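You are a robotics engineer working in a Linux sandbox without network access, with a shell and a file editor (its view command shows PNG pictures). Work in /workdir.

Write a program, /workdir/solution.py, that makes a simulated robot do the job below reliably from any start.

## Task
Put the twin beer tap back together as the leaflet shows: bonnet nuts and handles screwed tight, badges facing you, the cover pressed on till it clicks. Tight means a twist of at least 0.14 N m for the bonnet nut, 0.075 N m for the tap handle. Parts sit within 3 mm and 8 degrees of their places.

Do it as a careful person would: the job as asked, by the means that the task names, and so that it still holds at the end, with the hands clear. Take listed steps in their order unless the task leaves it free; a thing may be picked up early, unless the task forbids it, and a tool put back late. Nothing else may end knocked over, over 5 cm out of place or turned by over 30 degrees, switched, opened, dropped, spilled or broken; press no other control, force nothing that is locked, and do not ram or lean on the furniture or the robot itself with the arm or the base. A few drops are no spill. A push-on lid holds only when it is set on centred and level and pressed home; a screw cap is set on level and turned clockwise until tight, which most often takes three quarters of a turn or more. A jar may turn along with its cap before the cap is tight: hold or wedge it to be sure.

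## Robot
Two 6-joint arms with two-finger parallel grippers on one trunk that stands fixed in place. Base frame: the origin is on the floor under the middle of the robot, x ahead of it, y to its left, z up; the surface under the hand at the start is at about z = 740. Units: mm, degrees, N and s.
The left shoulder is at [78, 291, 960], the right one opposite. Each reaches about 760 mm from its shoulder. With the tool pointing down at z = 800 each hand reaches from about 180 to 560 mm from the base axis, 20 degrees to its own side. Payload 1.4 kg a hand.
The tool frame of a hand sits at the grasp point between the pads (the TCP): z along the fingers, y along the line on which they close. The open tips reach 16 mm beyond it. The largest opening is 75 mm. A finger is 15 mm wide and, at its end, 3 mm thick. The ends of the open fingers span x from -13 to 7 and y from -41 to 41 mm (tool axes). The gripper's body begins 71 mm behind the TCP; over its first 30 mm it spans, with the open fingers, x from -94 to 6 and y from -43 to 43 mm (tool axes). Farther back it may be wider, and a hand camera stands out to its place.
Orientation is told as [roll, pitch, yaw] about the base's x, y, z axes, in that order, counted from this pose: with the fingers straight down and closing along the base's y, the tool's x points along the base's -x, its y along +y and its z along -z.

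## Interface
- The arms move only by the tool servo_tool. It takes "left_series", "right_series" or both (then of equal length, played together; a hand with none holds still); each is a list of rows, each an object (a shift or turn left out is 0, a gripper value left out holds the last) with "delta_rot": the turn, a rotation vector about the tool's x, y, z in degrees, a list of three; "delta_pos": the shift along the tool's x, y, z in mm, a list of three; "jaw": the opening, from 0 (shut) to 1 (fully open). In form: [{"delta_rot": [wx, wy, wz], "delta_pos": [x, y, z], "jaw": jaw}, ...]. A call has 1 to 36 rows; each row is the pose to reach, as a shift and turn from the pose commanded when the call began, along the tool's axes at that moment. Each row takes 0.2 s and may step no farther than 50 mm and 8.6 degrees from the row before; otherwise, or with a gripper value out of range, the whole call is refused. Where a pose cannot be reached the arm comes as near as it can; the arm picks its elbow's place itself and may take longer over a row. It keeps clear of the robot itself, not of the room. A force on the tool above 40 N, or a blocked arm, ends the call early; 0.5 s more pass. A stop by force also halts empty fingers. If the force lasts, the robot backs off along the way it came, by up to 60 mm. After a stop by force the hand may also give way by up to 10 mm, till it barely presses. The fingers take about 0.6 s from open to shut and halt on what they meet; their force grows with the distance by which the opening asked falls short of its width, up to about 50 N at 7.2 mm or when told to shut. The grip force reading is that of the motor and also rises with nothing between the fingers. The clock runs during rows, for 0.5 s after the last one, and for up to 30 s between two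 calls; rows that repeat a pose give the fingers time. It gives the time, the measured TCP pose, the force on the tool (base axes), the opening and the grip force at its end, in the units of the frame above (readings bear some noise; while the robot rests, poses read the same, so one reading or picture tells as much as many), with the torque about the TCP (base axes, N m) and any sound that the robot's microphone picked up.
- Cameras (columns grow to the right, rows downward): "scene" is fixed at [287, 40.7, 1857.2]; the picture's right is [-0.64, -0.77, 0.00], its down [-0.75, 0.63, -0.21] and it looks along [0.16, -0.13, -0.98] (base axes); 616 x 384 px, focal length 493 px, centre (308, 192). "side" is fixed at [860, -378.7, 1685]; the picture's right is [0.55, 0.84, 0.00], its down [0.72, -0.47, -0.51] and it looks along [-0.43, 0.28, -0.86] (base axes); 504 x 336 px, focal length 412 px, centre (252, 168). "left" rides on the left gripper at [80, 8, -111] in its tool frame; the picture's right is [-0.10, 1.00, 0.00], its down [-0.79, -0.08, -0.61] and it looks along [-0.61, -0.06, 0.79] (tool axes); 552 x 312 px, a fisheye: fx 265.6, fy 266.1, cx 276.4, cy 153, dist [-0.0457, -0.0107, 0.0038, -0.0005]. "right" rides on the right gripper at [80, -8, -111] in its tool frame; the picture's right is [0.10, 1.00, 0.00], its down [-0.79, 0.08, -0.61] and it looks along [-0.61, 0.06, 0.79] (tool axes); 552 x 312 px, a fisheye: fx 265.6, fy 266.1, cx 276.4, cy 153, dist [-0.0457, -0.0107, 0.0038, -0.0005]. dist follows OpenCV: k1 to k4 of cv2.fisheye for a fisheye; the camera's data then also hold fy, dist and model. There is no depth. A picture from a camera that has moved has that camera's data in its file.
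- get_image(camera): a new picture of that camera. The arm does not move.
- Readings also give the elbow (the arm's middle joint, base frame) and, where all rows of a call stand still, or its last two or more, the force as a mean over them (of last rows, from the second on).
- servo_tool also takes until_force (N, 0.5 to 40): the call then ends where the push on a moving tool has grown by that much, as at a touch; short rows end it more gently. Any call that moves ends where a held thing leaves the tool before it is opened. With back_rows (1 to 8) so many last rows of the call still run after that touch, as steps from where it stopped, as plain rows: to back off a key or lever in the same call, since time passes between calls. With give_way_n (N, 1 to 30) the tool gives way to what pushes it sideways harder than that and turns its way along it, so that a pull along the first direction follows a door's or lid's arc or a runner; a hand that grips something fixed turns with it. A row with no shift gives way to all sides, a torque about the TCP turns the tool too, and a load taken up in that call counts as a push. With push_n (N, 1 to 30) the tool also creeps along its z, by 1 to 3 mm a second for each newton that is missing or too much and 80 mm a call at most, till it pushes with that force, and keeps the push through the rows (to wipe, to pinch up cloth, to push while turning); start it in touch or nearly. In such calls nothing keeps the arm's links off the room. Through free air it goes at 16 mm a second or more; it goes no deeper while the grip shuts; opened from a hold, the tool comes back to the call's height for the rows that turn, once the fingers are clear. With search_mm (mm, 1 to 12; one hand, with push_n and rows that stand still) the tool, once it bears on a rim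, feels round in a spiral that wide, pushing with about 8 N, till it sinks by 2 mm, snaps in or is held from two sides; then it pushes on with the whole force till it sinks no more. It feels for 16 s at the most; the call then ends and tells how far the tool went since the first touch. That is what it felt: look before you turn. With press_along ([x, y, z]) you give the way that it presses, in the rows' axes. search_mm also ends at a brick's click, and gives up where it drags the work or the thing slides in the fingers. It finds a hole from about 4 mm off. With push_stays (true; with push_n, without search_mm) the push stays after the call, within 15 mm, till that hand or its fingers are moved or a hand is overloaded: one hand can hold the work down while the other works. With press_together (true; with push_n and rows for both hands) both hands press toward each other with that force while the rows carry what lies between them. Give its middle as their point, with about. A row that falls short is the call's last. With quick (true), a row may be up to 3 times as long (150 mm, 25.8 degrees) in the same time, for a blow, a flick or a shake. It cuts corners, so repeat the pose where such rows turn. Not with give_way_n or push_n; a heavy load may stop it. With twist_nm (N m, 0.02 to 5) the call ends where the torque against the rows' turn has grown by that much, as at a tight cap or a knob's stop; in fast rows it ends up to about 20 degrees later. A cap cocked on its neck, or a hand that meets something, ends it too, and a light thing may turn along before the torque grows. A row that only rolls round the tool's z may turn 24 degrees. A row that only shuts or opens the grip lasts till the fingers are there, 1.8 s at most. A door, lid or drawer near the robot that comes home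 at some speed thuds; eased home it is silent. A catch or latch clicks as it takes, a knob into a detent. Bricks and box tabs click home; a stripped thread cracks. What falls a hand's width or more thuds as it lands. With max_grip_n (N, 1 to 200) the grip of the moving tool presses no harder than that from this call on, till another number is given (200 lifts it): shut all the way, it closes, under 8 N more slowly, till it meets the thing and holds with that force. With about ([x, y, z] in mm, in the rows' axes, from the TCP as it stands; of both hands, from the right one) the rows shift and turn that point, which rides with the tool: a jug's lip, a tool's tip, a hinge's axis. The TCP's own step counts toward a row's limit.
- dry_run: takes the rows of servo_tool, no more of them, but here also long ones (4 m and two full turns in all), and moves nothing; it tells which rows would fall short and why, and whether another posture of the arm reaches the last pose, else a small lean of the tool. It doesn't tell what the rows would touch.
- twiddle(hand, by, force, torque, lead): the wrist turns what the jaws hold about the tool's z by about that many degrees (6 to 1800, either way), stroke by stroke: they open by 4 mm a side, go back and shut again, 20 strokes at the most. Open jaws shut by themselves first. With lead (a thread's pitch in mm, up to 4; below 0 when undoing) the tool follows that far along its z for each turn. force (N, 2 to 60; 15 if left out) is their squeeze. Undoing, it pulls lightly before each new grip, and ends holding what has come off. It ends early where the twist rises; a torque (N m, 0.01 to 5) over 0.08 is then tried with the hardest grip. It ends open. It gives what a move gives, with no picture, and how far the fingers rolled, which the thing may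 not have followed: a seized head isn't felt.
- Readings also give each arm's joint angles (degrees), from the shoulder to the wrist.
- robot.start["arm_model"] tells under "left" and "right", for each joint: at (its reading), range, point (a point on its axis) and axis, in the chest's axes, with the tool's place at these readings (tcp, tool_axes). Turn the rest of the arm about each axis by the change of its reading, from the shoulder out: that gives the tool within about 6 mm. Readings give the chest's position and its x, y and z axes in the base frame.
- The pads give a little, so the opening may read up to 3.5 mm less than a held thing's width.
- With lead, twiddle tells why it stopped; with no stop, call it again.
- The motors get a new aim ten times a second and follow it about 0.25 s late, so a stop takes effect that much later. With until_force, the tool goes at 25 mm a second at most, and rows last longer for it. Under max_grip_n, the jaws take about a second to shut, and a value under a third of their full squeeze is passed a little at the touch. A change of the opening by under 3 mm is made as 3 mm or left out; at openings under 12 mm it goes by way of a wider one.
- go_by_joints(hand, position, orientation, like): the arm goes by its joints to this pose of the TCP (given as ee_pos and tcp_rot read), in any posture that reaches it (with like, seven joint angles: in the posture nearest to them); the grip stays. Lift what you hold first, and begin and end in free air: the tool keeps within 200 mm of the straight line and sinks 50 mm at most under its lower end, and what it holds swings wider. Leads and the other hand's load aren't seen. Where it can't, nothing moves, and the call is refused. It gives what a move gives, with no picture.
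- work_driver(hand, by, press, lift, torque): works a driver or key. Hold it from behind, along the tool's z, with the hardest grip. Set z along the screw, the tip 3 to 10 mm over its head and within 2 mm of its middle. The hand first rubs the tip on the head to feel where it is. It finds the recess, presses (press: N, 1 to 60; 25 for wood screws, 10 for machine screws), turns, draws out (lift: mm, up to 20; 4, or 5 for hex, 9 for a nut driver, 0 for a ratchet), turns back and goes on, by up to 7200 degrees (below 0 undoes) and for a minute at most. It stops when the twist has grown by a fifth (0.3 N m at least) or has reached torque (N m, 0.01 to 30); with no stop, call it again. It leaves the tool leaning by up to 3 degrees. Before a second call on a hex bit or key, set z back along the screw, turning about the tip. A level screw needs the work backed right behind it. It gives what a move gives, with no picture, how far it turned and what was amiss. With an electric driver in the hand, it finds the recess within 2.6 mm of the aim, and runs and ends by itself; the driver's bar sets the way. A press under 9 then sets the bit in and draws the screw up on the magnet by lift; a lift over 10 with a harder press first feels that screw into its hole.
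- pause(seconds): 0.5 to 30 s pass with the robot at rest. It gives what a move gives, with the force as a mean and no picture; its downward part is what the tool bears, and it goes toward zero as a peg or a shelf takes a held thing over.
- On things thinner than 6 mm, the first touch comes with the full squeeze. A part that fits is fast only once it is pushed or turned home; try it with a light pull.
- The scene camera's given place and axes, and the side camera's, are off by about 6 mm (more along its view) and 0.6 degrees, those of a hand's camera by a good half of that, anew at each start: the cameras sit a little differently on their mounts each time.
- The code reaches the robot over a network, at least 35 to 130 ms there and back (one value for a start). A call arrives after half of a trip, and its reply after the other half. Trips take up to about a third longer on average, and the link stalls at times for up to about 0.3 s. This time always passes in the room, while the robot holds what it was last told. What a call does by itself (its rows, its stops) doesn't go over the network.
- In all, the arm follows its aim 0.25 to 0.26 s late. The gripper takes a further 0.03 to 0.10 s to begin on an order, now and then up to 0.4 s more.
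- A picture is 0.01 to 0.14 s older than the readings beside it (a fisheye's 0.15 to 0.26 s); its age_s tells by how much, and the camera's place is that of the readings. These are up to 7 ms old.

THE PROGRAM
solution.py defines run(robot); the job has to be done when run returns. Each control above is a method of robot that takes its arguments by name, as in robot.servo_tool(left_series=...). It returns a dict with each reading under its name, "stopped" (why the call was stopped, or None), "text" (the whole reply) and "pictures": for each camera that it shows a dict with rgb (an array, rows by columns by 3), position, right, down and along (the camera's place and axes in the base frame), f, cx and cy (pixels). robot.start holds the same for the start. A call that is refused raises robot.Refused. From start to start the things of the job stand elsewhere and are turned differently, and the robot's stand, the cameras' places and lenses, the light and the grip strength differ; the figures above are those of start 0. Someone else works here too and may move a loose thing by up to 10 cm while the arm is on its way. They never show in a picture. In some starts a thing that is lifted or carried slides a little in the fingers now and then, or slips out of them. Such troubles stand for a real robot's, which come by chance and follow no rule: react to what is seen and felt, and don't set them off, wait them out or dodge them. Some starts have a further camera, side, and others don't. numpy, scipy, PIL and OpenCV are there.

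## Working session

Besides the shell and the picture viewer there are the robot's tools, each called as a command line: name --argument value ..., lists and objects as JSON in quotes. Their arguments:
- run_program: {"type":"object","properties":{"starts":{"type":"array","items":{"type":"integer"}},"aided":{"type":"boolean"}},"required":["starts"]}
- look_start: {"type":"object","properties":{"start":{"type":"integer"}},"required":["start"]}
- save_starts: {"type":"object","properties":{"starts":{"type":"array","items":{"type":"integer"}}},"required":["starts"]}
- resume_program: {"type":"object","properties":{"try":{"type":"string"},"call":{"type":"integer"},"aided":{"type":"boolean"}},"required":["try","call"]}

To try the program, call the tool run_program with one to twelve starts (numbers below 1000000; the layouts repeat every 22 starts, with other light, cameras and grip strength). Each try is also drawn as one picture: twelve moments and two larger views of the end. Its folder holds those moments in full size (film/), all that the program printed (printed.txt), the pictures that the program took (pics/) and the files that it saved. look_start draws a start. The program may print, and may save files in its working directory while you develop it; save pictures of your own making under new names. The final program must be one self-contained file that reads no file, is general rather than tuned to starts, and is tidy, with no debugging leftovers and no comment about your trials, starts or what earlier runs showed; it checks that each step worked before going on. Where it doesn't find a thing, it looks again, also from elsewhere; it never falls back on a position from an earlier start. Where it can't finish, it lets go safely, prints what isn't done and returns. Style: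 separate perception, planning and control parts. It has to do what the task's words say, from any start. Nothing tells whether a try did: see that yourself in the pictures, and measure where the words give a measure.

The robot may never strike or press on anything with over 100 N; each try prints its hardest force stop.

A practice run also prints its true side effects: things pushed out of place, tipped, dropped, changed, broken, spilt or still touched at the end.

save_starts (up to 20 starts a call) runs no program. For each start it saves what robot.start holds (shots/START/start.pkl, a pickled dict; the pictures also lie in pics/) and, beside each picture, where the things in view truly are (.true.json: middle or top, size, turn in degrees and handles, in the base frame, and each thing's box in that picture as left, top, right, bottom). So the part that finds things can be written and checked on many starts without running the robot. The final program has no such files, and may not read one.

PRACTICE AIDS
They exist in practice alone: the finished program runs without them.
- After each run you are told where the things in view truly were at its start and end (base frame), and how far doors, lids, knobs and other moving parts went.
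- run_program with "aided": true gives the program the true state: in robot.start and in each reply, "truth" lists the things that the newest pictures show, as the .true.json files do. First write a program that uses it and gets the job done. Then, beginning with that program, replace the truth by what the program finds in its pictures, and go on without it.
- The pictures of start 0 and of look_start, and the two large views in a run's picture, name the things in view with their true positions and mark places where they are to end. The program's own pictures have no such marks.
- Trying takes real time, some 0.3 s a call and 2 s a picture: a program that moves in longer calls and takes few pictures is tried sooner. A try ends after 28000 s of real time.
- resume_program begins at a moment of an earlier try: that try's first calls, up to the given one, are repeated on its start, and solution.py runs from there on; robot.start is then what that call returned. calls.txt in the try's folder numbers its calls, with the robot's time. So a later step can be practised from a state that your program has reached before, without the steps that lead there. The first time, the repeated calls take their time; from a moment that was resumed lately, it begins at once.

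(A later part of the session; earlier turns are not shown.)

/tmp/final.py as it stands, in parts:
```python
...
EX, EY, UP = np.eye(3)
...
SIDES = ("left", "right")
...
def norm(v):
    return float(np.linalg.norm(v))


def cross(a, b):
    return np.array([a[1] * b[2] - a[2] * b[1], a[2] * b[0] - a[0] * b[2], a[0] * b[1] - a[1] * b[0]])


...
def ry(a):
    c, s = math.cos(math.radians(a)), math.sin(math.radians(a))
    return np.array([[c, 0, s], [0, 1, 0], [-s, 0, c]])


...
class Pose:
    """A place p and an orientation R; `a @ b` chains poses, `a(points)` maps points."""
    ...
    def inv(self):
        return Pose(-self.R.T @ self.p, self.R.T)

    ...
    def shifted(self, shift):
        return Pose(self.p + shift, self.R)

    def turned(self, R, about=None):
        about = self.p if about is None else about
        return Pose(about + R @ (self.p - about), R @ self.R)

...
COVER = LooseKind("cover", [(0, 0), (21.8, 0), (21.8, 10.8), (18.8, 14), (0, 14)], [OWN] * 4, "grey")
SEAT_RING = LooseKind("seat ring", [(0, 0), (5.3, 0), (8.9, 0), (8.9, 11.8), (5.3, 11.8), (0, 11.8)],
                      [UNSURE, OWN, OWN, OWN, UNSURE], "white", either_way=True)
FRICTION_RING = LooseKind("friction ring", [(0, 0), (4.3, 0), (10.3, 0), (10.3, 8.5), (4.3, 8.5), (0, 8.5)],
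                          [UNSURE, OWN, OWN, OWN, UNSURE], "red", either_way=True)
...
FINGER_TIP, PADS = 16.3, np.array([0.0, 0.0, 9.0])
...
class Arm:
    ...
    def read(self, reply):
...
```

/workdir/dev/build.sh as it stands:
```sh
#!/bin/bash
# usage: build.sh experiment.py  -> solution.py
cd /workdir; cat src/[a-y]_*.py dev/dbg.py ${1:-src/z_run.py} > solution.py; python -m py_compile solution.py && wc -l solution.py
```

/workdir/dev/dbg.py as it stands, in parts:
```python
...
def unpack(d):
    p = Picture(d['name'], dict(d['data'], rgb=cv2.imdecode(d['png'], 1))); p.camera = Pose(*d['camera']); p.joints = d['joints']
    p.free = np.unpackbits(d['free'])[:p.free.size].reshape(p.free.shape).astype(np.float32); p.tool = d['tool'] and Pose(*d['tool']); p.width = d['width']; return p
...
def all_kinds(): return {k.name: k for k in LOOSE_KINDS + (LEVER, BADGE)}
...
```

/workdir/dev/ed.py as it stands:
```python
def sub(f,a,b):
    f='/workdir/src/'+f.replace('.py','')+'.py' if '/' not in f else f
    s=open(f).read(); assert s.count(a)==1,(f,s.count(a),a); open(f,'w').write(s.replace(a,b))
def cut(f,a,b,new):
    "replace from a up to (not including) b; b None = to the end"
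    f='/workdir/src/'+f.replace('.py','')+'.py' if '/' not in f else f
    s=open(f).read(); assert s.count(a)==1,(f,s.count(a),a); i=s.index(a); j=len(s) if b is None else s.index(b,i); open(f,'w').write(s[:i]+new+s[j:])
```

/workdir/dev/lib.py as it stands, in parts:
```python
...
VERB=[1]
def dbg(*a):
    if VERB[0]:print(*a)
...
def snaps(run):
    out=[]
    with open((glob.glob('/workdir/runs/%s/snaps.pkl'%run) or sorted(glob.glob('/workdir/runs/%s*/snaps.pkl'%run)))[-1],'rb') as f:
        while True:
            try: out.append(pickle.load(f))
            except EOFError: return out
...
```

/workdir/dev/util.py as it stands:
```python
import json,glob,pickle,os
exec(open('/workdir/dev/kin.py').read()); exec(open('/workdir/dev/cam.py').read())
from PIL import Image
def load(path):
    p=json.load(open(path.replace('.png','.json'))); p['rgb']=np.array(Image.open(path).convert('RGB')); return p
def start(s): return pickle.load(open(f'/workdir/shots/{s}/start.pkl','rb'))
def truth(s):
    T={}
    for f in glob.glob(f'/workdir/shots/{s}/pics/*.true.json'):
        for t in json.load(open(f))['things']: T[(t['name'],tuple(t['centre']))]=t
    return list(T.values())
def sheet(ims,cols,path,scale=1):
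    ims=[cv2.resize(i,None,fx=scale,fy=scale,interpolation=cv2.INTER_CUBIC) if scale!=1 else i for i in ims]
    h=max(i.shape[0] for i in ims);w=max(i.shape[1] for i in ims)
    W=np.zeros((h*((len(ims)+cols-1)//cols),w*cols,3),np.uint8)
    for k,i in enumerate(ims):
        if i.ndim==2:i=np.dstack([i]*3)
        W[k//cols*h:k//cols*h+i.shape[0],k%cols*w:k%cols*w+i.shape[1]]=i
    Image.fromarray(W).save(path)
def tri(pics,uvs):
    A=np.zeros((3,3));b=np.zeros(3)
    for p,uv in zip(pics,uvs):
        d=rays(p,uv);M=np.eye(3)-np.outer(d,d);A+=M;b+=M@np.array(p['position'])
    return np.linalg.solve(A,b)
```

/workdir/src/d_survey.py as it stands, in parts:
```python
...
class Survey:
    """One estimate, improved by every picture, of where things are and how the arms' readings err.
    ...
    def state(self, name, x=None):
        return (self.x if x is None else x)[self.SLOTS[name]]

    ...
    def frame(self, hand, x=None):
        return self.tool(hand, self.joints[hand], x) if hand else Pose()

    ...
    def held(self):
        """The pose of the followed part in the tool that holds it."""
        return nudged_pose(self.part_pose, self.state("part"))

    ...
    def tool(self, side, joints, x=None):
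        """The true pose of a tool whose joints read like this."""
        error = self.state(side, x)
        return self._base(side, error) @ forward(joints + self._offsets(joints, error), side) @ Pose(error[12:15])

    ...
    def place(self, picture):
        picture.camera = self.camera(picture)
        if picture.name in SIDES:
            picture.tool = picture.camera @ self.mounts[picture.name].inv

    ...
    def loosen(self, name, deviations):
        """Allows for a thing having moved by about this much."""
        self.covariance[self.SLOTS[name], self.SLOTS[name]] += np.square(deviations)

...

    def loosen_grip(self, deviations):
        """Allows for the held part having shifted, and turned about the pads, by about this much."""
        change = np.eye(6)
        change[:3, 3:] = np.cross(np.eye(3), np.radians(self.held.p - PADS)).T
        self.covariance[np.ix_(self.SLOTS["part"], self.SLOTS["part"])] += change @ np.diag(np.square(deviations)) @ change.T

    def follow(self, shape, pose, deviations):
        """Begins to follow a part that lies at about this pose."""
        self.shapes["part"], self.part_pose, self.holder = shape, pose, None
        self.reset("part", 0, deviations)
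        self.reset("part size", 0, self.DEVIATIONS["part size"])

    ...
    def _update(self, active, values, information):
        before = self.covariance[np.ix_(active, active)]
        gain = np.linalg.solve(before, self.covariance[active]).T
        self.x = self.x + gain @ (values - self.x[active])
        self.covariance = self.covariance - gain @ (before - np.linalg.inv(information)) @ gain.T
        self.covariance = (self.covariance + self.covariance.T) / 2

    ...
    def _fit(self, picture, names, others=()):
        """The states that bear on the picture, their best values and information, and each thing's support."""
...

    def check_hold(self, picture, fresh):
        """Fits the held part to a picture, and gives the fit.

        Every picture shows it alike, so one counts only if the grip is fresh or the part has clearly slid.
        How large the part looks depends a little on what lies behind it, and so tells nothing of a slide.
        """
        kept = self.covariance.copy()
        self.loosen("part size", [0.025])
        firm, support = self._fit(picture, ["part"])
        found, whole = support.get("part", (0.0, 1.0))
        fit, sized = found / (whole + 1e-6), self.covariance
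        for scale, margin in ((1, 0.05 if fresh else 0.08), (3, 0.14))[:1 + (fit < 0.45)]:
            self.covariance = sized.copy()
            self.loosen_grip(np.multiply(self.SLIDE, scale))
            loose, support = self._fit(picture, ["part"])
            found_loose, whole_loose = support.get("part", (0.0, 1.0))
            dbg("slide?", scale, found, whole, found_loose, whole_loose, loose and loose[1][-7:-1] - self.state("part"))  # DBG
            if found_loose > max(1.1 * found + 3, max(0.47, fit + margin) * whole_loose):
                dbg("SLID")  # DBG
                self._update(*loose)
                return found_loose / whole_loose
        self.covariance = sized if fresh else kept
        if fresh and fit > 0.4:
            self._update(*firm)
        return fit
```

```bash
cd /workdir && cat dev/dbg.py | head -120; cat dev/mkres.sh; cat dev/x_res.py; sed -n 76,164p src/d_survey.py
```

```text
# ---- development only ----
import pickle, time, os
_LOG = []
def dbg(*a):
    if not _LOG: _LOG.append(open('log.txt', 'a'))
    print(*[np.round(v, 2).tolist() if isinstance(v, np.ndarray) else round(v, 2) if isinstance(v, float) else v for v in a], file=_LOG[0], flush=True)
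TRACE = []
def words(reply):
    return ' / '.join(l for l in reply['text'].split('\n') if l.strip() and not l.startswith(('left_', 'right_', 'time', 'chest', 'left joints allow', 'right joints allow')))
def trace(arm, aims, opening, options):
    TRACE.append((arm.side, aims[-1].p, aims[-1].R, arm.joints, arm.reply[arm.side + '_joint angles'], arm.force, arm.torque, len(aims)))
    dbg('  send', arm.side[0], len(aims), 'to', arm.pose.p.round(1), 'err', (arm.reading.p - aims[-1].p).round(1), turn_of(arm.reading.R @ aims[-1].R.T).round(1), 'F', arm.force, 'T', arm.torque, 'w', arm.width, arm.reply[arm.side + '_finger_force'], options or '', words(arm.reply))
def pack(p):
    return dict(name=p.name, png=cv2.imencode('.png', p.rgb)[1], data=p.data, camera=(p.camera.p, p.camera.R), joints=p.joints, free=np.packbits(p.free > .5), tool=p.tool and (p.tool.p, p.tool.R), width=getattr(p, 'width', None))
def unpack(d):
    p = Picture(d['name'], dict(d['data'], rgb=cv2.imdecode(d['png'], 1))); p.camera = Pose(*d['camera']); p.joints = d['joints']
    p.free = np.unpackbits(d['free'])[:p.free.size].reshape(p.free.shape).astype(np.float32); p.tool = d['tool'] and Pose(*d['tool']); p.width = d['width']; return p
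def pack_survey(S):
    return dict(x=S.x.copy(), covariance=S.covariance.copy(), mounts={s: (m.p, m.R) for s, m in S.mounts.items()}, known=list(S.known), furniture=S.furniture, leaflet=S.leaflet, bare=S.bare, joints=dict(S.joints))
def unpack_survey(d, S=None):
    S = S or Survey(); n = min(len(d['x']), len(S.x)); S.x[:n] = d['x'][:n]; S.covariance[:n, :n] = d['covariance'][:n, :n]; S.mounts = {s: Pose(*m) for s, m in d['mounts'].items()}
    S.known, S.furniture = [n for n in d['known'] if 'lever' not in n], d['furniture']; S.joints.update(d['joints']); S.leaflet = d.get('leaflet'); S.bare = d.get('bare', np.array(grid(np.arange(270., 560, 15), np.arange(-560., 560, 15), TABLE))); return S
SNAP = [0]; LAST = [{}]
def snap(picture, S, fits, kind):
    seen = picture.camera.inv @ S.pose('part'); pickle.dump(dict(no=SNAP[0] + 1, kind=kind.name, held=S.holder, seen=(seen.p, seen.R), pic=pack(picture), size=S.state('part size')[0]), open('snaps.pkl', 'ab'))
    k = 3; uv = picture.pixels(S.pose('part')((0, 0, 10))); x0, y0 = int(uv[0]) - 55, int(uv[1]) - 60
    M = np.array([[k, 0, -x0 * k + 1], [0, k, -y0 * k + 1]], float)
    im = cv2.warpAffine((255 * (picture.rgb / 255) ** .75).astype(np.uint8), M, (330, 360), flags=cv2.INTER_CUBIC)
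    for n, c in [('tap', (0, 255, 255)), ('part', (255, 0, 255))] + [(n, (255, 255, 0)) for n in S.known if 'lever' in n]:
        pts = S.pose(n)(S.shapes[n].edges(S.pose(n), picture.camera.p)[0])
        for a in picture.pixels(pts) @ M[:, :2].T + M[:, 2]:
            if abs(a).max() < 1e4: cv2.circle(im, tuple(np.round(a).astype(int)), 1 if n == 'part' else 0, c, -1)
    im = np.ascontiguousarray(im[::-1, ::-1]); SNAP[0] += 1
    cv2.putText(im, '%d %s' % (SNAP[0], {n[:1]: round(v, 2) for n, v in fits.items()}), (3, 13), 0, .4, (255, 255, 0), 1, cv2.LINE_AA)
    cv2.imwrite('s_%03d.png' % SNAP[0], im[..., ::-1]); LAST[0] = fits
class Counted:
    def __init__(s, robot, n=0): s._r, s.n, s.start, s.Refused, s.truth = robot, n, robot.start, robot.Refused, []
    def __getattr__(s, name):
        def call(**k):
            s.n += 1; r = getattr(s._r, name)(**k)
            if r.get('truth'): s.truth = r['truth']
            return r
        return call
def all_kinds(): return {k.name: k for k in LOOSE_KINDS + (LEVER, BADGE)}
def checkpoint(J, name):
    C = J.cell; S = C.survey
    d = dict(n=C.robot.n, survey=pack_survey(S), parts=[(p.kind.name, p.pose.p, p.pose.R, p.match) for p in C.parts], usable=[a.side for a in C.usable], fixed=C.fixed_cameras,
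             steps=[(k.name, s) for k, s in J.steps], arms={s: (a.aim.p, a.aim.R, a.lag) for s, a in C.arms.items()})
    pickle.dump(d, open('cp_%s.pkl' % name, 'wb')); dbg('CHECKPOINT', name, 'call', d['n'], 'real %.0f cpu %.0f rss %d' % (time.time() - T0, time.process_time(), __import__('resource').getrusage(0).ru_maxrss / 1024))
T0 = time.time()
def restore(robot, path):
    d = pickle.load(open('/workdir/runs/' + path, 'rb')); C = Cell(Counted(robot, d['n'])); S = C.survey; K = all_kinds(); J = Job(C)
    C.parts = [Part(K[n], Pose(p, R), m) for n, p, R, m in d['parts'] if K[n] in LOOSE_KINDS] + [part for (k, s), part in C.racked.items() if (k.name, s) in d['steps']]; C.usable = [C.arms[s] for s in d['usable']]; C.fixed_cameras = d['fixed']
    J.steps = [(K[n], s) for n, s in d['steps']]
    for step in STEPS:
        if step not in J.steps: S.mount(*step)
    unpack_survey(d['survey'], S); C.stock_boards()
    for s, (p, R, lag) in d['arms'].items(): C.arms[s].aim, C.arms[s].lag = Pose(p, R), lag
    return J
TRUE_NAMES = {'cover': 'manifold cover', 'handle': 'tap handle'}
def true_of(C, kind, near):
    T = [t for t in getattr(C.robot, 'truth', []) if TRUE_NAMES.get(kind.name, kind.name) in t['name']]
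    return min(T, key=lambda t: norm(np.array(t['centre']) - near), default={'centre': None})
def rep(K, cell=None, seat=None):
    if isinstance(K, Part): K = __import__('types').SimpleNamespace(cell=cell, kind=K.kind, seat=seat, arm=cell.usable[0])
    C = K.cell; S = C.survey; P = S.pose('part'); mid = P((0, 0, K.kind.height / 2)); t = true_of(C, K.kind, mid); off = S.pose('tap').R.T @ (P.p - K.seat.p)
    dbg('T', SNAP[0], K.kind.name[:6], 'H' if S.holder else '-', 'fit %.2f' % LAST[0].get('part', 0), 'off', off.round(1), 'tilt', round(angle(P.axis, UP)), 'F', K.arm.force.round(0).astype(int),
        *(('true', round(t['foot_top_z'][0] - K.seat.p[2], 1), 't%d' % t['tilt'], 'e-t', (mid - t['centre']).round(0).astype(int)) if t['centre'] else ()),
        *[('lev', t['tilt']) for t in [true_of(C, LEVER, K.seat.p)] if t.get('tilt', 0) > 2 and K.kind is not LEVER])
#!/bin/bash
# mkres.sh RUN_startN cp nsteps : builds an experiment that resumes at that checkpoint and does n steps
cd /workdir; cat > dev/x_res.py <<EOT


def run(robot):
    robot = Counted(robot)
    J = restore(robot, '$1/cp_$2.pkl')
    for _ in range($3):
        dbg("STEP", J.steps[0][0].name, J.steps[0][1])
        J.fit(*J.steps[0])
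        del J.steps[0]
EOT
dev/build.sh dev/x_res.py; grep "CHECKPOINT $2 " runs/$1/log.txt


def run(robot):
    robot = Counted(robot)
    J = restore(robot, '081_start106/cp_7.pkl')
    for _ in range(1):
        dbg("STEP", J.steps[0][0].name, J.steps[0][1])
        J.fit(*J.steps[0])
        del J.steps[0]
def shrunk(seen, size, middle):
    """The pose, in a camera's frame, at which a model looks like a thing that is `size` times as large."""
    return seen.shifted(seen(middle) * (1 / size - 1))


def slots(sizes):
    ends = np.cumsum(list(sizes.values()))
    return {name: np.arange(end - size, end) for (name, size), end in zip(sizes.items(), ends)}


class Survey:
    """One estimate, improved by every picture, of where things are and how the arms' readings err.

    An arm's errors are six lasting joint offsets, six that fade as the joint moves, a shift of the fingers,
    a shift and tilt of its base, and the sag of its wrist.
    One part at a time is followed, lying or in a hand.
    """

    ARM = [1.2, 1.2, 1.2, 1.8, 1.8, 2.5, 0.2, 0.15, 0.15, 0.25, 0.25, 0.25, 2, 1, 2, 8, 5, 3, 0.5, 0.8, 0.5]
    CAMERA, THING = [6, 6, 9, 0.6, 0.6, 0.6], [25, 25, 4]
    DEVIATIONS = {"left": ARM, "right": ARM, "scene": CAMERA, "side": CAMERA,
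                  "tap": THING, "left board": THING, "right board": THING, "part": [5] * 6, "part size": [0.015]}
    SLOTS = slots({name: len(deviations) for name, deviations in DEVIATIONS.items()})
    FADING, SAG, WRIST_STOP, SLIDE = 12.0, 0.7, 86.5, [3.5, 0.3, 3.5, 1, 8, 1]

    def __init__(self):
        self.covariance = np.diag(np.concatenate(list(self.DEVIATIONS.values())) ** 2)
        self.x = np.zeros(len(self.covariance))
        self.shapes = {"tap": TAP, "left board": BOARDS["left"], "right board": BOARDS["right"]}
        self.mounts, self.joints, self.known, self.furniture = {}, {}, [], {}
        self.leaflet, self.bare, self.part_pose, self.holder = None, None, Pose(), None

    def state(self, name, x=None):
        return (self.x if x is None else x)[self.SLOTS[name]]

    def pose(self, name, x=None):
        state = self.state(name, x)
        if name == "part":
            return self.frame(self.holder, x) @ nudged_pose(self.part_pose, state)
        return on_table(*state)

    def frame(self, hand, x=None):
        return self.tool(hand, self.joints[hand], x) if hand else Pose()

    @property
    def held(self):
        """The pose of the followed part in the tool that holds it."""
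        return nudged_pose(self.part_pose, self.state("part"))

    def _fade(self, side, shares, deviations):
        kept, play = np.ones(len(self.x)), self.SLOTS[side][6:12]
        kept[play] = shares
        self.x *= kept
        self.covariance *= np.outer(kept, kept)
        self.covariance[play, play] += np.square(deviations) * (1 - kept[play] ** 2)

    def moved(self, side, joints):
        """Lets the passing part of the joint offsets fade with the way that each joint has gone."""
        self._fade(side, np.exp(-np.abs(joints - self.joints.get(side, joints)) / self.FADING), self.ARM[6:12])
        self.joints[side] = joints

    def strained(self, side, scale):
        """Allows for the arm's having bent under a load, or having sprung back if the scale is 1."""
        self._fade(side, 0.0, scale * np.array(self.ARM[6:12]))

    def _offsets(self, joints, error):
        offsets = error[:6] + error[6:12]
        offsets[3] += (self.SAG + error[20]) * math.sin(math.radians(joints[1:4].sum()))
        return offsets

    @staticmethod
    def _base(side, error):
        return Pose(error[15:18]).turned(rx(error[18]) @ ry(error[19]), shoulder(side))

    def tool(self, side, joints, x=None):
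        """The true pose of a tool whose joints read like this."""
        error = self.state(side, x)
        return self._base(side, error) @ forward(joints + self._offsets(joints, error), side) @ Pose(error[12:15])

    def joints_for(self, side, pose):
        """What the joints read when the tool truly has this pose."""
        error = self.state(side)
        joints = inverse(self._base(side, error).inv @ pose @ Pose(-error[12:15]), side)
        return joints - self._offsets(joints - self._offsets(joints, error), error)

    def joint_room(self, side, joints):
        """Degrees left to the nearest limit of the readings, or to the true stop of the wrist's pitch."""
        return min(joint_room(joints), self.WRIST_STOP - abs((joints + self._offsets(joints, self.state(side)))[3]))
```

```bash
cd /workdir && dev/mkres.sh 088_start111 9 1; sed -n 160,170p runs/088_start111/calls.txt
```

```text
3056 solution.py
CHECKPOINT 9 call 165 real 228 cpu 45 rss 456
160 236.8 s get_image
161 242.9 s servo_tool
162 243.0 s get_image
163 244.9 s servo_tool
164 246.4 s servo_tool
165 246.5 s get_image
166 249.7 s servo_tool
167 251.9 s servo_tool
168 252.0 s get_image
169 254.3 s servo_tool
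170 254.4 s get_image
```

resume_program --try "088_start111" --call 165 --aided true

```text
start 111: the program ran to its end; ended at 292 s after 30 calls; force stops 0; side effects: none; picture: runs/089_start111/film.png
truly, at the start (base frame, mm): seat ring middle [370.0, -96.0, 746.0], turned 100.0 degrees; ball lever middle [509.0, 276.0, 788.0], turned -90.0 degrees; friction ring middle [570.0, 47.0, 750.0], turned -111.0 degrees; beer badge middle [509.0, 201.0, 783.0], turned -90.0 degrees; seat ring middle [390.0, -431.0, 746.0], turned -55.0 degrees; ball lever middle [448.0, -271.0, 788.0], turned -97.0 degrees; friction ring middle [481.0, -337.0, 751.0], turned 155.0 degrees; water badge middle [457.0, -197.0, 783.0], turned -97.0 degrees; bonnet nut middle [315.0, 61.0, 757.0], turned -160.0 degrees; tap handle middle [382.0, 6.0, 751.0], turned 96.0 degrees; bonnet nut middle [408.0, -184.0, 767.0], turned 87.0 degrees; tap handle middle [587.0, -322.0, 751.0], turned -73.0 degrees; manifold cover middle [241.0, 0.0, 747.0], turned 32.0 degrees; parts board middle [408.0, -266.0, 759.0], turned -97.0 degrees; parts board middle [469.0, 276.0, 759.0], turned -90.0 degrees
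truly, at the end (base frame, mm): seat ring middle [458.0, 60.0, 839.0], turned 121.0 degrees; ball lever middle [458.0, 60.0, 855.0], turned -88.0 degrees; friction ring middle [570.0, 47.0, 750.0], turned -111.0 degrees; beer badge middle [509.0, 201.0, 783.0], turned -90.0 degrees; seat ring middle [458.0, -80.0, 839.0], turned -1.0 degrees; ball lever middle [458.0, -80.0, 855.0], turned -90.0 degrees; friction ring middle [481.0, -337.0, 751.0], turned 155.0 degrees; water badge middle [456.0, -197.0, 783.0], turned -97.0 degrees; bonnet nut middle [315.0, 61.0, 757.0], turned -160.0 degrees; tap handle middle [382.0, 6.0, 751.0], turned 96.0 degrees; bonnet nut middle [408.0, -184.0, 767.0], turned 87.0 degrees; tap handle middle [587.0, -322.0, 751.0], turned -73.0 degrees; manifold cover middle [532.0, -10.0, 843.0], turned -28.0 degrees; parts board middle [408.0, -266.0, 759.0], turned -97.0 degrees; leaflet middle [779.0, -140.0, 873.0], turned -96.0 degrees; parts board middle [469.0, 276.0, 759.0], turned -90.0 degrees
```

```bash
cd /workdir && grep -v "^improve" runs/089_start111/log.txt | cut -c1-170 | tail -32
```

```text
  send r 2 to [447.2, -272.5, 854.8] err [-1.1, -0.1, -1.0] [0.0, 0.3, 0.2] F [1.6, -0.4, 0.4] T [0.03, 0.01, 0.01] w 21.7 0.0  
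T 1 ball l - fit 0.61 off [-7.8, -191.2, -67.5] tilt 2 F [2, 0, 0] true -67.2 t0 e-t [3, -1, 0]
  send r 4 to [448.6, -272.1, 830.2] err [0.4, 0.7, 0.9] [-0.1, 0.3, -0.1] F [1.1, -0.9, 2.2] T [0.0, 0.06, 0.02] w 21.7 0.1  
T 2 ball l - fit 0.62 off [-7.7, -191.0, -67.5] tilt 2 F [1, -1, 2] true -67.2 t0 e-t [3, -1, 0]
  send r 3 to [447.2, -273.4, 816.5] err [-0.1, -0.2, 1.6] [-0.2, 0.0, -0.1] F [-1.4, 0.2, 2.1] T [0.0, 0.06, -0.04] w 21.7 0.1  
  send r 2 to [446.6, -273.6, 815.7] err [-0.6, -0.7, 1.4] [-0.3, -0.1, -0.2] F [-1.0, 0.4, 1.7] T [-0.01, 0.03, -0.03] w 21.7 0.0  
  send r 3 to [446.8, -272.9, 809.4] err [-0.6, -0.4, -0.1] [-0.3, -0.2, -0.2] F [-0.2, 0.0, 2.8] T [-0.02, 0.09, -0.06] w 21.7 0.1  
  send r 2 to [447.8, -272.8, 810.1] err [0.3, -0.3, -0.1] [-0.2, -0.1, -0.1] F [-3.6, 0.4, 0.0] T [0.01, -0.01, -0.02] w 21.7 0.1  
  send r 2 to [447.9, -272.8, 810.1] err [0.4, -0.3, -0.1] [-0.2, -0.1, -0.1] F [-0.3, -0.1, 0.1] T [-0.03, 0.01, -0.02] w 6.5 51.7 {'max_grip_n': 200} 
gripped 6.5 8
  send r 5 to [446.6, -272.8, 853.3] err [-0.5, -0.2, -2.2] [-0.2, -0.1, -0.1] F [0.6, 0.4, -2.2] T [0.0, -0.04, -0.01] w 6.5 51.1  
slide? 1 90.52 207.85 107.78 205.94 [13.5, -1.57, -4.04, 0.5, 17.11, -3.24]
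SLID
T 3 ball l H fit 0.52 off [-23.0, -195.1, -26.2] tilt 16 F [1, 0, -2] true -36.2 t1 e-t [0, -3, 9]
  send r 14 to [453.9, -83.4, 919.8] err [-0.4, 0.2, -0.4] [0.4, -0.2, 0.4] F [1.6, 1.3, 0.7] T [0.0, -0.02, 0.05] w 6.5 50.3  
slide? 1 87.88 195.88 109.44 194.13 [-10.05, 1.36, 11.99, -1.82, -20.17, -0.79]
SLID
T 4 ball l H fit 0.56 off [13.7, 6.9, 38.5] tilt 21 F [2, 1, 1] true 32.8 t16 e-t [0, -1, 1]
TRY edge ball lever 0 0
  send r 4 to [453.8, -83.6, 916.1] err [-0.7, -0.0, -0.8] [-0.1, -0.1, 0.2] F [-4.7, -2.0, -0.8] T [-0.05, -0.04, 0.02] w 6.5 50.8  
slide? 1 110.24 195.11 99.98 188.02 [-7.4, 1.27, 2.39, -0.7, -5.13, 0.29]
T 5 ball l H fit 0.56 off [0.5, 0.1, 30.6] tilt 8 F [-5, -2, -1] true 26.8 t4 e-t [1, -1, 2]
  send r 34 to [461.1, -81.2, 905.1] err [0.6, 0.7, -0.7] [0.1, -0.6, -0.2] F [-5.2, -3.6, -1.7] T [0.01, -0.07, 0.0] w 6.5 51.1  
slide? 1 106.0 175.13 81.02 179.77 [21.91, -0.85, 0.33, 0.52, 13.23, 0.39]
T 6 ball l H fit 0.61 off [-0.9, -1.2, 18.8] tilt 0 F [-5, -4, -2] true 15.8 t4 e-t [2, -1, 3]
TRY lower ball lever 0.0 1 [0.0, 0.0, 0.0]
  send r 24 to [461.3, -80.4, 888.8] err [-0.7, 0.4, 2.8] [0.1, -0.2, -0.0] F [-4.9, -1.9, 3.2] T [0.05, -0.05, 0.01] w 6.5 51.0  
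slide? 1 92.5 152.3 74.02 141.09 [-4.99, -0.2, 3.3, 0.4, -7.73, 0.23]
T 7 ball l H fit 0.61 off [0.1, -0.4, 2.4] tilt 0 F [-5, -2, 3] true -0.2 t4 e-t [1, -1, 3]
  send r 2 to [460.9, -80.7, 887.9] err [-1.3, 0.6, 2.0] [0.1, -0.1, -0.0] F [-0.2, -0.4, 1.6] T [-0.05, 0.01, -0.01] w 21.7 0.0 {'max_grip_n': 200} 
  send r 5 to [461.5, -80.2, 927.4] err [-0.3, 1.0, -3.1] [0.2, -0.0, 0.3] F [0.8, 0.3, -2.2] T [0.04, -0.04, 0.03] w 21.7 0.0  
T 8 ball l - fit 0.65 off [0.2, -0.0, 2.1] tilt 3 F [1, 0, -2] true -0.2 t0 e-t [1, -2, 2]
```

```bash
cd /workdir && grep -n "^def \|^class " src/c_fit.py src/e_parts.py; sed -n '/^def search_edges/,/^def [a-z_]*(/p' src/c_fit.py; sed -n '/^def colour_share/,/^def [a-z_]*(/p' src/e_parts.py; sed -n '/^def nudged_pose/,/^def [a-z_]*(/p' src/a_geometry.py; grep -n "TOO_HIGH\|ENTRY_\|SEAT_HEIGHTS\|RACK_" src/b_models.py src/n_grasps.py
```

```text
src/c_fit.py:15:def look_up(image, uv):
src/c_fit.py:23:class Picture:
src/c_fit.py:151:class Outline:
src/c_fit.py:180:def twist_between(a, b):
src/c_fit.py:185:def linearised(poses_of, outlines_of, x):
src/c_fit.py:194:def edge_doubt(poses_of, outlines_of, mean, covariance):
src/c_fit.py:200:def search_edges(poses_of, outlines_of, mean, covariance, effort=1.0):
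src/c_fit.py:221:def fit_edges(poses_of, outlines_of, mean, information, spreads, start=None):
src/c_fit.py:252:def information_of(*deviations):
src/c_fit.py:256:def nudged_pose(pose, x):
src/e_parts.py:7:class Part:
src/e_parts.py:46:class Sight:
src/e_parts.py:85:def frames_along(axes):
src/e_parts.py:90:def part_at(kind, middle, axis, match=0.0):
src/e_parts.py:94:def match_poses(kind, sights, middles, axes):
src/e_parts.py:120:def colour_share(part, pictures):
src/e_parts.py:131:def rest_poses(kind, survey, tries, leaning):
src/e_parts.py:142:def resting_tilts(kind):
src/e_parts.py:151:def guess_poses(kind, sights, survey, near, spread, count=500):
src/e_parts.py:175:def colour_spots(sights, survey, kind, limit):
src/e_parts.py:203:def overlap(a, b):
src/e_parts.py:208:def find_parts(sights, survey, kinds, limit=14):
src/e_parts.py:215:def fit_part(part, sights, survey):
src/e_parts.py:248:def measure_part(kind, near, sights, survey):
def search_edges(poses_of, outlines_of, mean, covariance, effort=1.0):
    """A state near which model edges lie on picture edges, found by random tries that narrow down."""
    random, root = np.random.default_rng(0), np.linalg.cholesky(covariance)
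    x, best = np.array(mean, float), np.zeros((1, len(mean)))
    for blur, shrink, count in ((3.5, 1.1, 6000), (2.5, 0.4, 3000), (1.8, 0.2, 2000), (1.2, 0.08, 2000)):
        outlines, slopes = linearised(poses_of, outlines_of, x)
        count = round(count * effort)
        tries = best[random.integers(len(best), size=count)] + shrink * random.standard_normal((count, len(x)))
        steps, scores = (mean - x + tries @ root.T).astype(np.float32), -0.004 * (tries ** 2).sum(1)
        thin = slice(None, None, sum(len(o.uv) for o in outlines) // 700 + 1)
        for o, J in zip(outlines, slopes):
            if len(o.uv):
                direction = np.round(np.arctan2(o.normals[thin, 1], o.normals[thin, 0]) * 8 / np.pi).astype(int) % 8
                u, v = (np.clip(steps @ J[thin, k].T.astype(np.float32) + np.float32(o.uv[thin, k] + 0.5), 0,
                                o.picture.free.shape[1 - k] - 1).astype(np.int32) for k in (0, 1))
                scores += o.picture.edge_maps(blur)[direction, v, u] @ o.weight[thin]
        best = tries[np.argsort(-scores)[:8]]
        x = mean + root @ best[0]
    return x


def fit_edges(poses_of, outlines_of, mean, information, spreads, start=None):
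def colour_share(part, pictures):
    """How much of the outside of a part has its colour, as far as the pictures have a free view of that place."""
    kind, coloured, seen = part.kind, 0.0, 1e-6
    for picture in pictures:
        uv = picture.pixels(part.surface)
        facing = np.maximum(kind.normals @ part.pose.R.T @ unit(picture.camera.p - part.middle), 0)
        weights = facing * kind.areas * (kind.looks == OWN) * look_up(picture.free, uv)
        coloured, seen = coloured + weights @ look_up(picture.colour(kind.colour), uv), seen + weights.sum()
    return coloured / seen


def rest_poses(kind, survey, tries, leaning):
src/b_models.py:108:SEAT_HEIGHTS = {COVER: 96.0, SEAT_RING: 93.2, LEVER: 79.2, FRICTION_RING: 113.8, NUT: 92.0, HANDLE: 139.0, BADGE: 86.5}
src/b_models.py:109:STEM_TOP = SEAT_HEIGHTS[LEVER] + LEVER.height
src/b_models.py:110:ENTRY_HEIGHTS = {COVER: BOSS_TOP, SEAT_RING: NECK_TOP, LEVER: SEAT_HEIGHTS[SEAT_RING] + SEAT_RING.height,
src/b_models.py:112:TOO_HIGH = {COVER: 4.0, SEAT_RING: 3.0, LEVER: 3.0, FRICTION_RING: 5.0, NUT: 8.0, HANDLE: 9.0, BADGE: 3.0}
src/b_models.py:113:RACK_DEPTHS, RACK_LEANS = {LEVER: 26.0, BADGE: 16.0}, {LEVER: (0,), BADGE: (0, 6, -6)}
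src/b_models.py:114:ENTRY_TILTS = {COVER: -5.0, SEAT_RING: 8.0, LEVER: 8.0}
src/b_models.py:121:    return Pose((0.0 if kind in (COVER, BADGE) else NECK_X, y, SEAT_HEIGHTS[kind]))
src/n_grasps.py:285:        rise = ENTRY_HEIGHTS[part.kind] - SEAT_HEIGHTS[part.kind]
src/n_grasps.py:287:        self.fitting = [reach.holds(seat, GRASPS[part.kind], rise + 15, False, ENTRY_TILTS.get(part.kind, 0.0))
```

```bash
cd /workdir && cp src/d_survey.py /tmp/d_survey_old.py && cat > /tmp/x.py <<'E'
from ed import *
sub('d_survey','''    FADING, SAG, WRIST_STOP, SLIDE = 12.0, 0.7, 86.5, [3.5, 0.3, 3.5, 1, 8, 1]
''','''    FADING, SAG, WRIST_STOP = 12.0, 0.7, 86.5
    SLIDES = [([0.8, 0.3, 0.8, 1, 2, 1], 7.0, 0.0), ([3, 0.3, 3, 1, 8, 1], 2.0, 0.025), ([10, 1, 10, 3, 24, 3], 0.0, 0.08)]
''')
sub('d_survey','''    def loosen_grip(self, deviations):
        """Allows for the held part having shifted, and turned about the pads, by about this much."""
        change = np.eye(6)
        change[:3, 3:] = np.cross(np.eye(3), np.radians(self.held.p - PADS)).T
        self.covariance[np.ix_(self.SLOTS["part"], self.SLOTS["part"])] += change @ np.diag(np.square(deviations)) @ change.T
''','''    def loosen_grip(self, deviations, sinking=0.0):
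        """Allows for the held part having shifted, turned about the pads, and sunk between them by about this much."""
        change = np.eye(6, 7)
        change[:3, 3:6] = np.cross(np.eye(3), np.radians(self.held.p - PADS)).T
        change[:3, 6] = UP @ self.frame(self.holder).R * [1, 0, 1]
        change *= [*deviations, sinking]
        self.covariance[np.ix_(self.SLOTS["part"], self.SLOTS["part"])] += change @ change.T
''')
s=open('/workdir/src/d_survey.py').read()
i=s.index('    def check_hold');
s=s[:i]+'''    def check_hold(self, picture, fresh):
        """Fits the held part to a picture, and gives the fit.

        Every picture shows it alike, so one counts only if the grip is fresh or the part has clearly slid.
        How large the part looks depends a little on what lies behind it, and so tells nothing of a slide.
        Of the ways to slide, sinking straight down is the likeliest; the others have to fit better by a handicap.
        """
        kept = self.covariance.copy()
        self.loosen("part size", [0.025])
        firm, support = self._fit(picture, ["part"])
        found, whole = support.get("part", (0.0, 1.0))
        fit, sized, slides = found / (whole + 1e-6), self.covariance, []
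        for deviations, sinking, handicap in self.SLIDES[:2 + (fit < 0.45)]:
            self.covariance = sized.copy()
            self.loosen_grip(deviations, sinking)
            loose, support = self._fit(picture, ["part"])
            found_loose, whole_loose = support.get("part", (0.0, 1.0))
            dbg("slide?", handicap, found, whole, found_loose, whole_loose, loose and loose[1][-7:-1] - self.state("part"))  # DBG
            if found_loose > max(1.1 * found + 3, max(0.47, fit + (0.05 if fresh else 0.08)) * whole_loose):
                slides.append((found_loose / whole_loose - handicap, found_loose / whole_loose, loose, self.covariance))
        if slides:
            _, fit, loose, self.covariance = max(slides, key=first)
            dbg("SLID", loose[1][-7:-1] - self.state("part"))  # DBG
            self._update(*loose)
            return fit
        self.covariance = sized if fresh else kept
        if fresh and fit > 0.4:
            self._update(*firm)
        return fit
'''
open('/workdir/src/d_survey.py','w').write(s)
E
dev/py /tmp/x.py
cat > dev/t29.py <<'E'
# slide benchmark: t29.py old|new runs...
from lib import *
if sys.argv[1]=='old': exec(open('/tmp/d_survey_old.py').read())
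VERB[0]=0
K=all_kinds();rng=np.random.default_rng(0);res={}
for run in sys.argv[2:]:
    N=snaps(run)
    for k in range(1,len(N)-1):
        a,b=N[k],N[k+1]
        if not(a['held'] and not N[k-1]['held'] and b['held']): continue
        p=unpack(b['pic']);side=b['held'];kind=K[b['kind']]
        for s,rot in ((0,0),(4,0),(10,0),(0,8)):
            S=Survey();S.mounts[side]=p.tool.inv@p.camera;S.joints[side]=p.joints
            true=S.mounts[side]@Pose(*b['seen']);up=UP@p.tool.R*[1,0,1]
            if kind in (COVER,SEAT_RING,FRICTION_RING) and s>4: continue
            S.follow(kind.shape,true.shifted(s*up).turned(ry(rot*rng.choice([-1,1])),PADS),[.3,.2,.3,.5,.7,.5]);S.holder=side
            S.x[S.SLOTS['part size']]=b['size']
            for sd in SIDES: S.covariance[np.ix_(S.SLOTS[sd],S.SLOTS[sd])]*=1e-4
            S.place(p);S.check_hold(p,False)
            e=p.tool.R@(S.held.p-true.p);res.setdefault((kind.name[:6],s,rot),[]).append((norm(e[:2]),abs(e[2])))
for key in sorted(res):
    r=np.array(res[key]);print(key,len(r),'xy med %.1f p90 %.1f  z med %.1f p90 %.1f'%(np.median(r[:,0]),np.percentile(r[:,0],90),np.median(r[:,1]),np.percentile(r[:,1],90)),'bad',int((r[:,0]>2.5).sum()))
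E
R="088_start109 088_start110 088_start112 088_start113 088_start115 086_start90 086_start94 086_start96"
(time dev/py t29.py old $R > /tmp/o.txt 2>&1) 2>&1 | grep real & dev/py t29.py new $R > /tmp/n.txt 2>&1; wait; paste /tmp/o.txt <(cut -d')' -f2 /tmp/n.txt)
```

```text
real	0m55.594s
('badge', 0, 0) 16 xy med 0.0 p90 0.0  z med 0.0 p90 0.0 bad 0	 16 xy med 0.0 p90 0.0  z med 0.0 p90 0.0 bad 0
('badge', 0, 8) 16 xy med 0.3 p90 4.7  z med 0.2 p90 0.5 bad 3	 16 xy med 1.0 p90 4.7  z med 0.4 p90 0.6 bad 3
('badge', 4, 0) 16 xy med 1.4 p90 1.9  z med 0.7 p90 3.2 bad 0	 16 xy med 0.3 p90 1.6  z med 0.1 p90 3.1 bad 0
('badge', 10, 0) 16 xy med 3.0 p90 4.1  z med 1.9 p90 2.6 bad 15	 16 xy med 0.3 p90 0.7  z med 0.1 p90 0.3 bad 0
('ball l', 0, 0) 16 xy med 0.0 p90 0.0  z med 0.0 p90 0.0 bad 0	 16 xy med 0.0 p90 0.0  z med 0.0 p90 0.0 bad 0
('ball l', 0, 8) 16 xy med 6.9 p90 7.1  z med 0.6 p90 1.4 bad 10	 16 xy med 6.9 p90 7.1  z med 0.5 p90 1.0 bad 11
('ball l', 4, 0) 16 xy med 0.1 p90 2.1  z med 4.0 p90 4.0 bad 2	 16 xy med 0.2 p90 1.4  z med 4.0 p90 4.0 bad 0
('ball l', 10, 0) 16 xy med 1.1 p90 5.4  z med 2.3 p90 3.1 bad 5	 16 xy med 0.6 p90 1.1  z med 0.4 p90 1.9 bad 0
('bonnet', 0, 0) 18 xy med 0.0 p90 0.0  z med 0.0 p90 0.0 bad 0	 18 xy med 0.0 p90 0.0  z med 0.0 p90 0.0 bad 0
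('bonnet', 0, 8) 18 xy med 0.4 p90 2.7  z med 0.1 p90 0.5 bad 3	 18 xy med 0.5 p90 2.6  z med 0.2 p90 0.5 bad 3
('bonnet', 4, 0) 18 xy med 0.2 p90 1.5  z med 4.0 p90 4.0 bad 0	 18 xy med 0.1 p90 0.3  z med 4.0 p90 4.0 bad 0
('bonnet', 10, 0) 18 xy med 2.4 p90 2.8  z med 2.4 p90 4.9 bad 6	 18 xy med 0.2 p90 0.3  z med 0.2 p90 0.8 bad 0
('cover', 0, 0) 8 xy med 0.0 p90 0.0  z med 0.0 p90 0.0 bad 0	 8 xy med 0.0 p90 0.0  z med 0.0 p90 0.0 bad 0
('cover', 0, 8) 8 xy med 0.6 p90 1.7  z med 0.2 p90 0.3 bad 0	 8 xy med 0.3 p90 1.7  z med 0.1 p90 0.2 bad 0
('cover', 4, 0) 8 xy med 0.5 p90 1.0  z med 0.2 p90 2.3 bad 0	 8 xy med 0.1 p90 0.1  z med 0.1 p90 1.3 bad 0
('fricti', 0, 0) 17 xy med 0.0 p90 0.0  z med 0.0 p90 0.0 bad 0	 17 xy med 0.0 p90 0.0  z med 0.0 p90 0.0 bad 0
('fricti', 0, 8) 17 xy med 1.5 p90 1.7  z med 0.2 p90 0.5 bad 0	 17 xy med 1.5 p90 1.7  z med 0.2 p90 0.5 bad 0
('fricti', 4, 0) 17 xy med 1.1 p90 1.8  z med 0.8 p90 2.2 bad 1	 17 xy med 0.2 p90 0.3  z med 0.1 p90 1.2 bad 0
('handle', 0, 0) 19 xy med 0.0 p90 0.0  z med 0.0 p90 0.0 bad 0	 19 xy med 0.0 p90 0.0  z med 0.0 p90 0.0 bad 0
('handle', 0, 8) 19 xy med 1.8 p90 2.5  z med 0.3 p90 0.7 bad 2	 19 xy med 1.8 p90 1.9  z med 0.3 p90 0.5 bad 1
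('handle', 4, 0) 19 xy med 0.7 p90 1.9  z med 1.8 p90 4.0 bad 1	 19 xy med 0.2 p90 0.8  z med 0.4 p90 4.0 bad 0
('handle', 10, 0) 19 xy med 2.0 p90 3.0  z med 1.6 p90 5.2 bad 6	 19 xy med 0.2 p90 1.3  z med 0.4 p90 3.4 bad 1
('seat r', 0, 0) 17 xy med 0.0 p90 0.0  z med 0.0 p90 0.0 bad 0	 17 xy med 0.0 p90 0.0  z med 0.0 p90 0.0 bad 0
('seat r', 0, 8) 17 xy med 2.0 p90 2.1  z med 0.1 p90 0.4 bad 0	 17 xy med 2.0 p90 2.1  z med 0.1 p90 0.4 bad 0
('seat r', 4, 0) 17 xy med 1.0 p90 1.9  z med 0.8 p90 1.8 bad 1	 17 xy med 0.2 p90 0.5  z med 0.2 p90 0.6 bad 1
```

```bash
cd /workdir && cat > dev/t30.py <<'E'
# gain of the sinking hypothesis without and with a 3.5 mm slide
from lib import *
VERB[0]=0
K=all_kinds();res={}
for run in sys.argv[1:]:
    N=snaps(run)
    for k in range(2,len(N)):
        a,b=N[k-1],N[k]
        if not(a['held'] and b['held']) or (N[k-2]['held'] and N[k-3]['held']): continue
        p=unpack(b['pic']);side=b['held'];kind=K[b['kind']]
        for s in (0,3.5):
            S=Survey();S.mounts[side]=p.tool.inv@p.camera;S.joints[side]=p.joints
            true=S.mounts[side]@Pose(*a['seen']);up=UP@p.tool.R*[1,0,1]
            S.follow(kind.shape,true.shifted(s*up),[.3,.2,.3,.5,.7,.5]);S.holder=side
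            S.x[S.SLOTS['part size']]=a['size'];S.loosen("part size", [0.02])
            for sd in SIDES: S.covariance[np.ix_(S.SLOTS[sd],S.SLOTS[sd])]*=1e-4
            S.place(p);f,w=S._fit(p,['part'])[1]['part'];S.loosen_grip(*S.SLIDES[0][:2]);e,sup=S._fit(p,['part']);f2,w2=sup['part']
            res.setdefault((kind.name[:6],s),[]).append((-e[1][-7:-4]@up,f2/w2-f/w))
pickle.dump(res,open('/tmp/res%s.pkl'%sys.argv[1],'wb'))
E
dev/py t30.py 088_start109 088_start110 088_start112 088_start113 088_start115 088_start104 & dev/py t30.py 086_start90 086_start94 086_start96 086_start91 086_start97 086_start99; wait; cat > /tmp/x.py <<'E'
from lib import *
a,b=[pickle.load(open('/tmp/res%s.pkl'%n,'rb')) for n in ('088_start109','086_start90')]
for key in sorted(a):
    r=np.array(a[key]+b[key]);print(key,len(r),'sink',np.percentile(r[:,0],[0,10,50,90,100]).round(1),'gain',np.percentile(r[:,1],[0,10,50,90,100]).round(3),'hit',int(((abs(r[:,0])>2.2)&(r[:,1]>.02)).sum()),'old',int((r[:,1]>.08).sum()))
E
dev/py /tmp/x.py
```

```text
('badge', 0) 50 sink [-0.6 -0.2 -0.   0.1  0.2] gain [-0.01 -0.    0.    0.01  0.02] hit 0 old 0
('badge', 3.5) 50 sink [1.6 2.3 2.9 3.1 3.3] gain [0.01 0.01 0.03 0.18 0.21] hit 32 old 24
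('ball l', 0) 48 sink [-2.8 -0.6  0.1 32.  36.1] gain [-0.14 -0.11  0.    0.01  0.04] hit 2 old 0
('ball l', 3.5) 48 sink [ 0.6  2.8  3.4 29.4 37.2] gain [-0.08 -0.05  0.05  0.12  0.14] hit 35 old 18
('bonnet', 0) 54 sink [-0.2 -0.2  0.   0.2  0.5] gain [-0.   -0.    0.    0.01  0.01] hit 0 old 0
('bonnet', 3.5) 54 sink [2.6 3.2 3.4 3.7 4. ] gain [-0.01  0.    0.02  0.23  0.28] hit 27 old 17
('cover', 0) 24 sink [0.  0.  0.1 0.2 1.3] gain [-0.   -0.    0.    0.    0.03] hit 0 old 0
('cover', 3.5) 24 sink [3.5 3.5 3.6 3.7 4.8] gain [0.   0.01 0.03 0.44 0.47] hit 15 old 11
('fricti', 0) 50 sink [-2.  -0.3 -0.   0.2  0.3] gain [-0.01 -0.    0.    0.01  0.02] hit 0 old 0
('fricti', 3.5) 50 sink [0.7 3.2 3.5 3.7 3.8] gain [0.01 0.06 0.35 0.41 0.61] hit 48 old 39
('handle', 0) 54 sink [-18.8  -0.4  -0.1   0.1   0.7] gain [-0.1  -0.    0.    0.01  0.04] hit 0 old 0
('handle', 3.5) 54 sink [-15.6   2.9   3.3   3.6   4. ] gain [-0.04  0.01  0.09  0.16  0.25] hit 47 old 28
('seat r', 0) 52 sink [-1.2 -0.4  0.1  0.5 15.5] gain [-0.23 -0.    0.    0.01  0.06] hit 0 old 0
('seat r', 3.5) 52 sink [ 2.3  3.1  3.5  3.8 19. ] gain [0.02 0.08 0.26 0.31 0.42] hit 51 old 46
```

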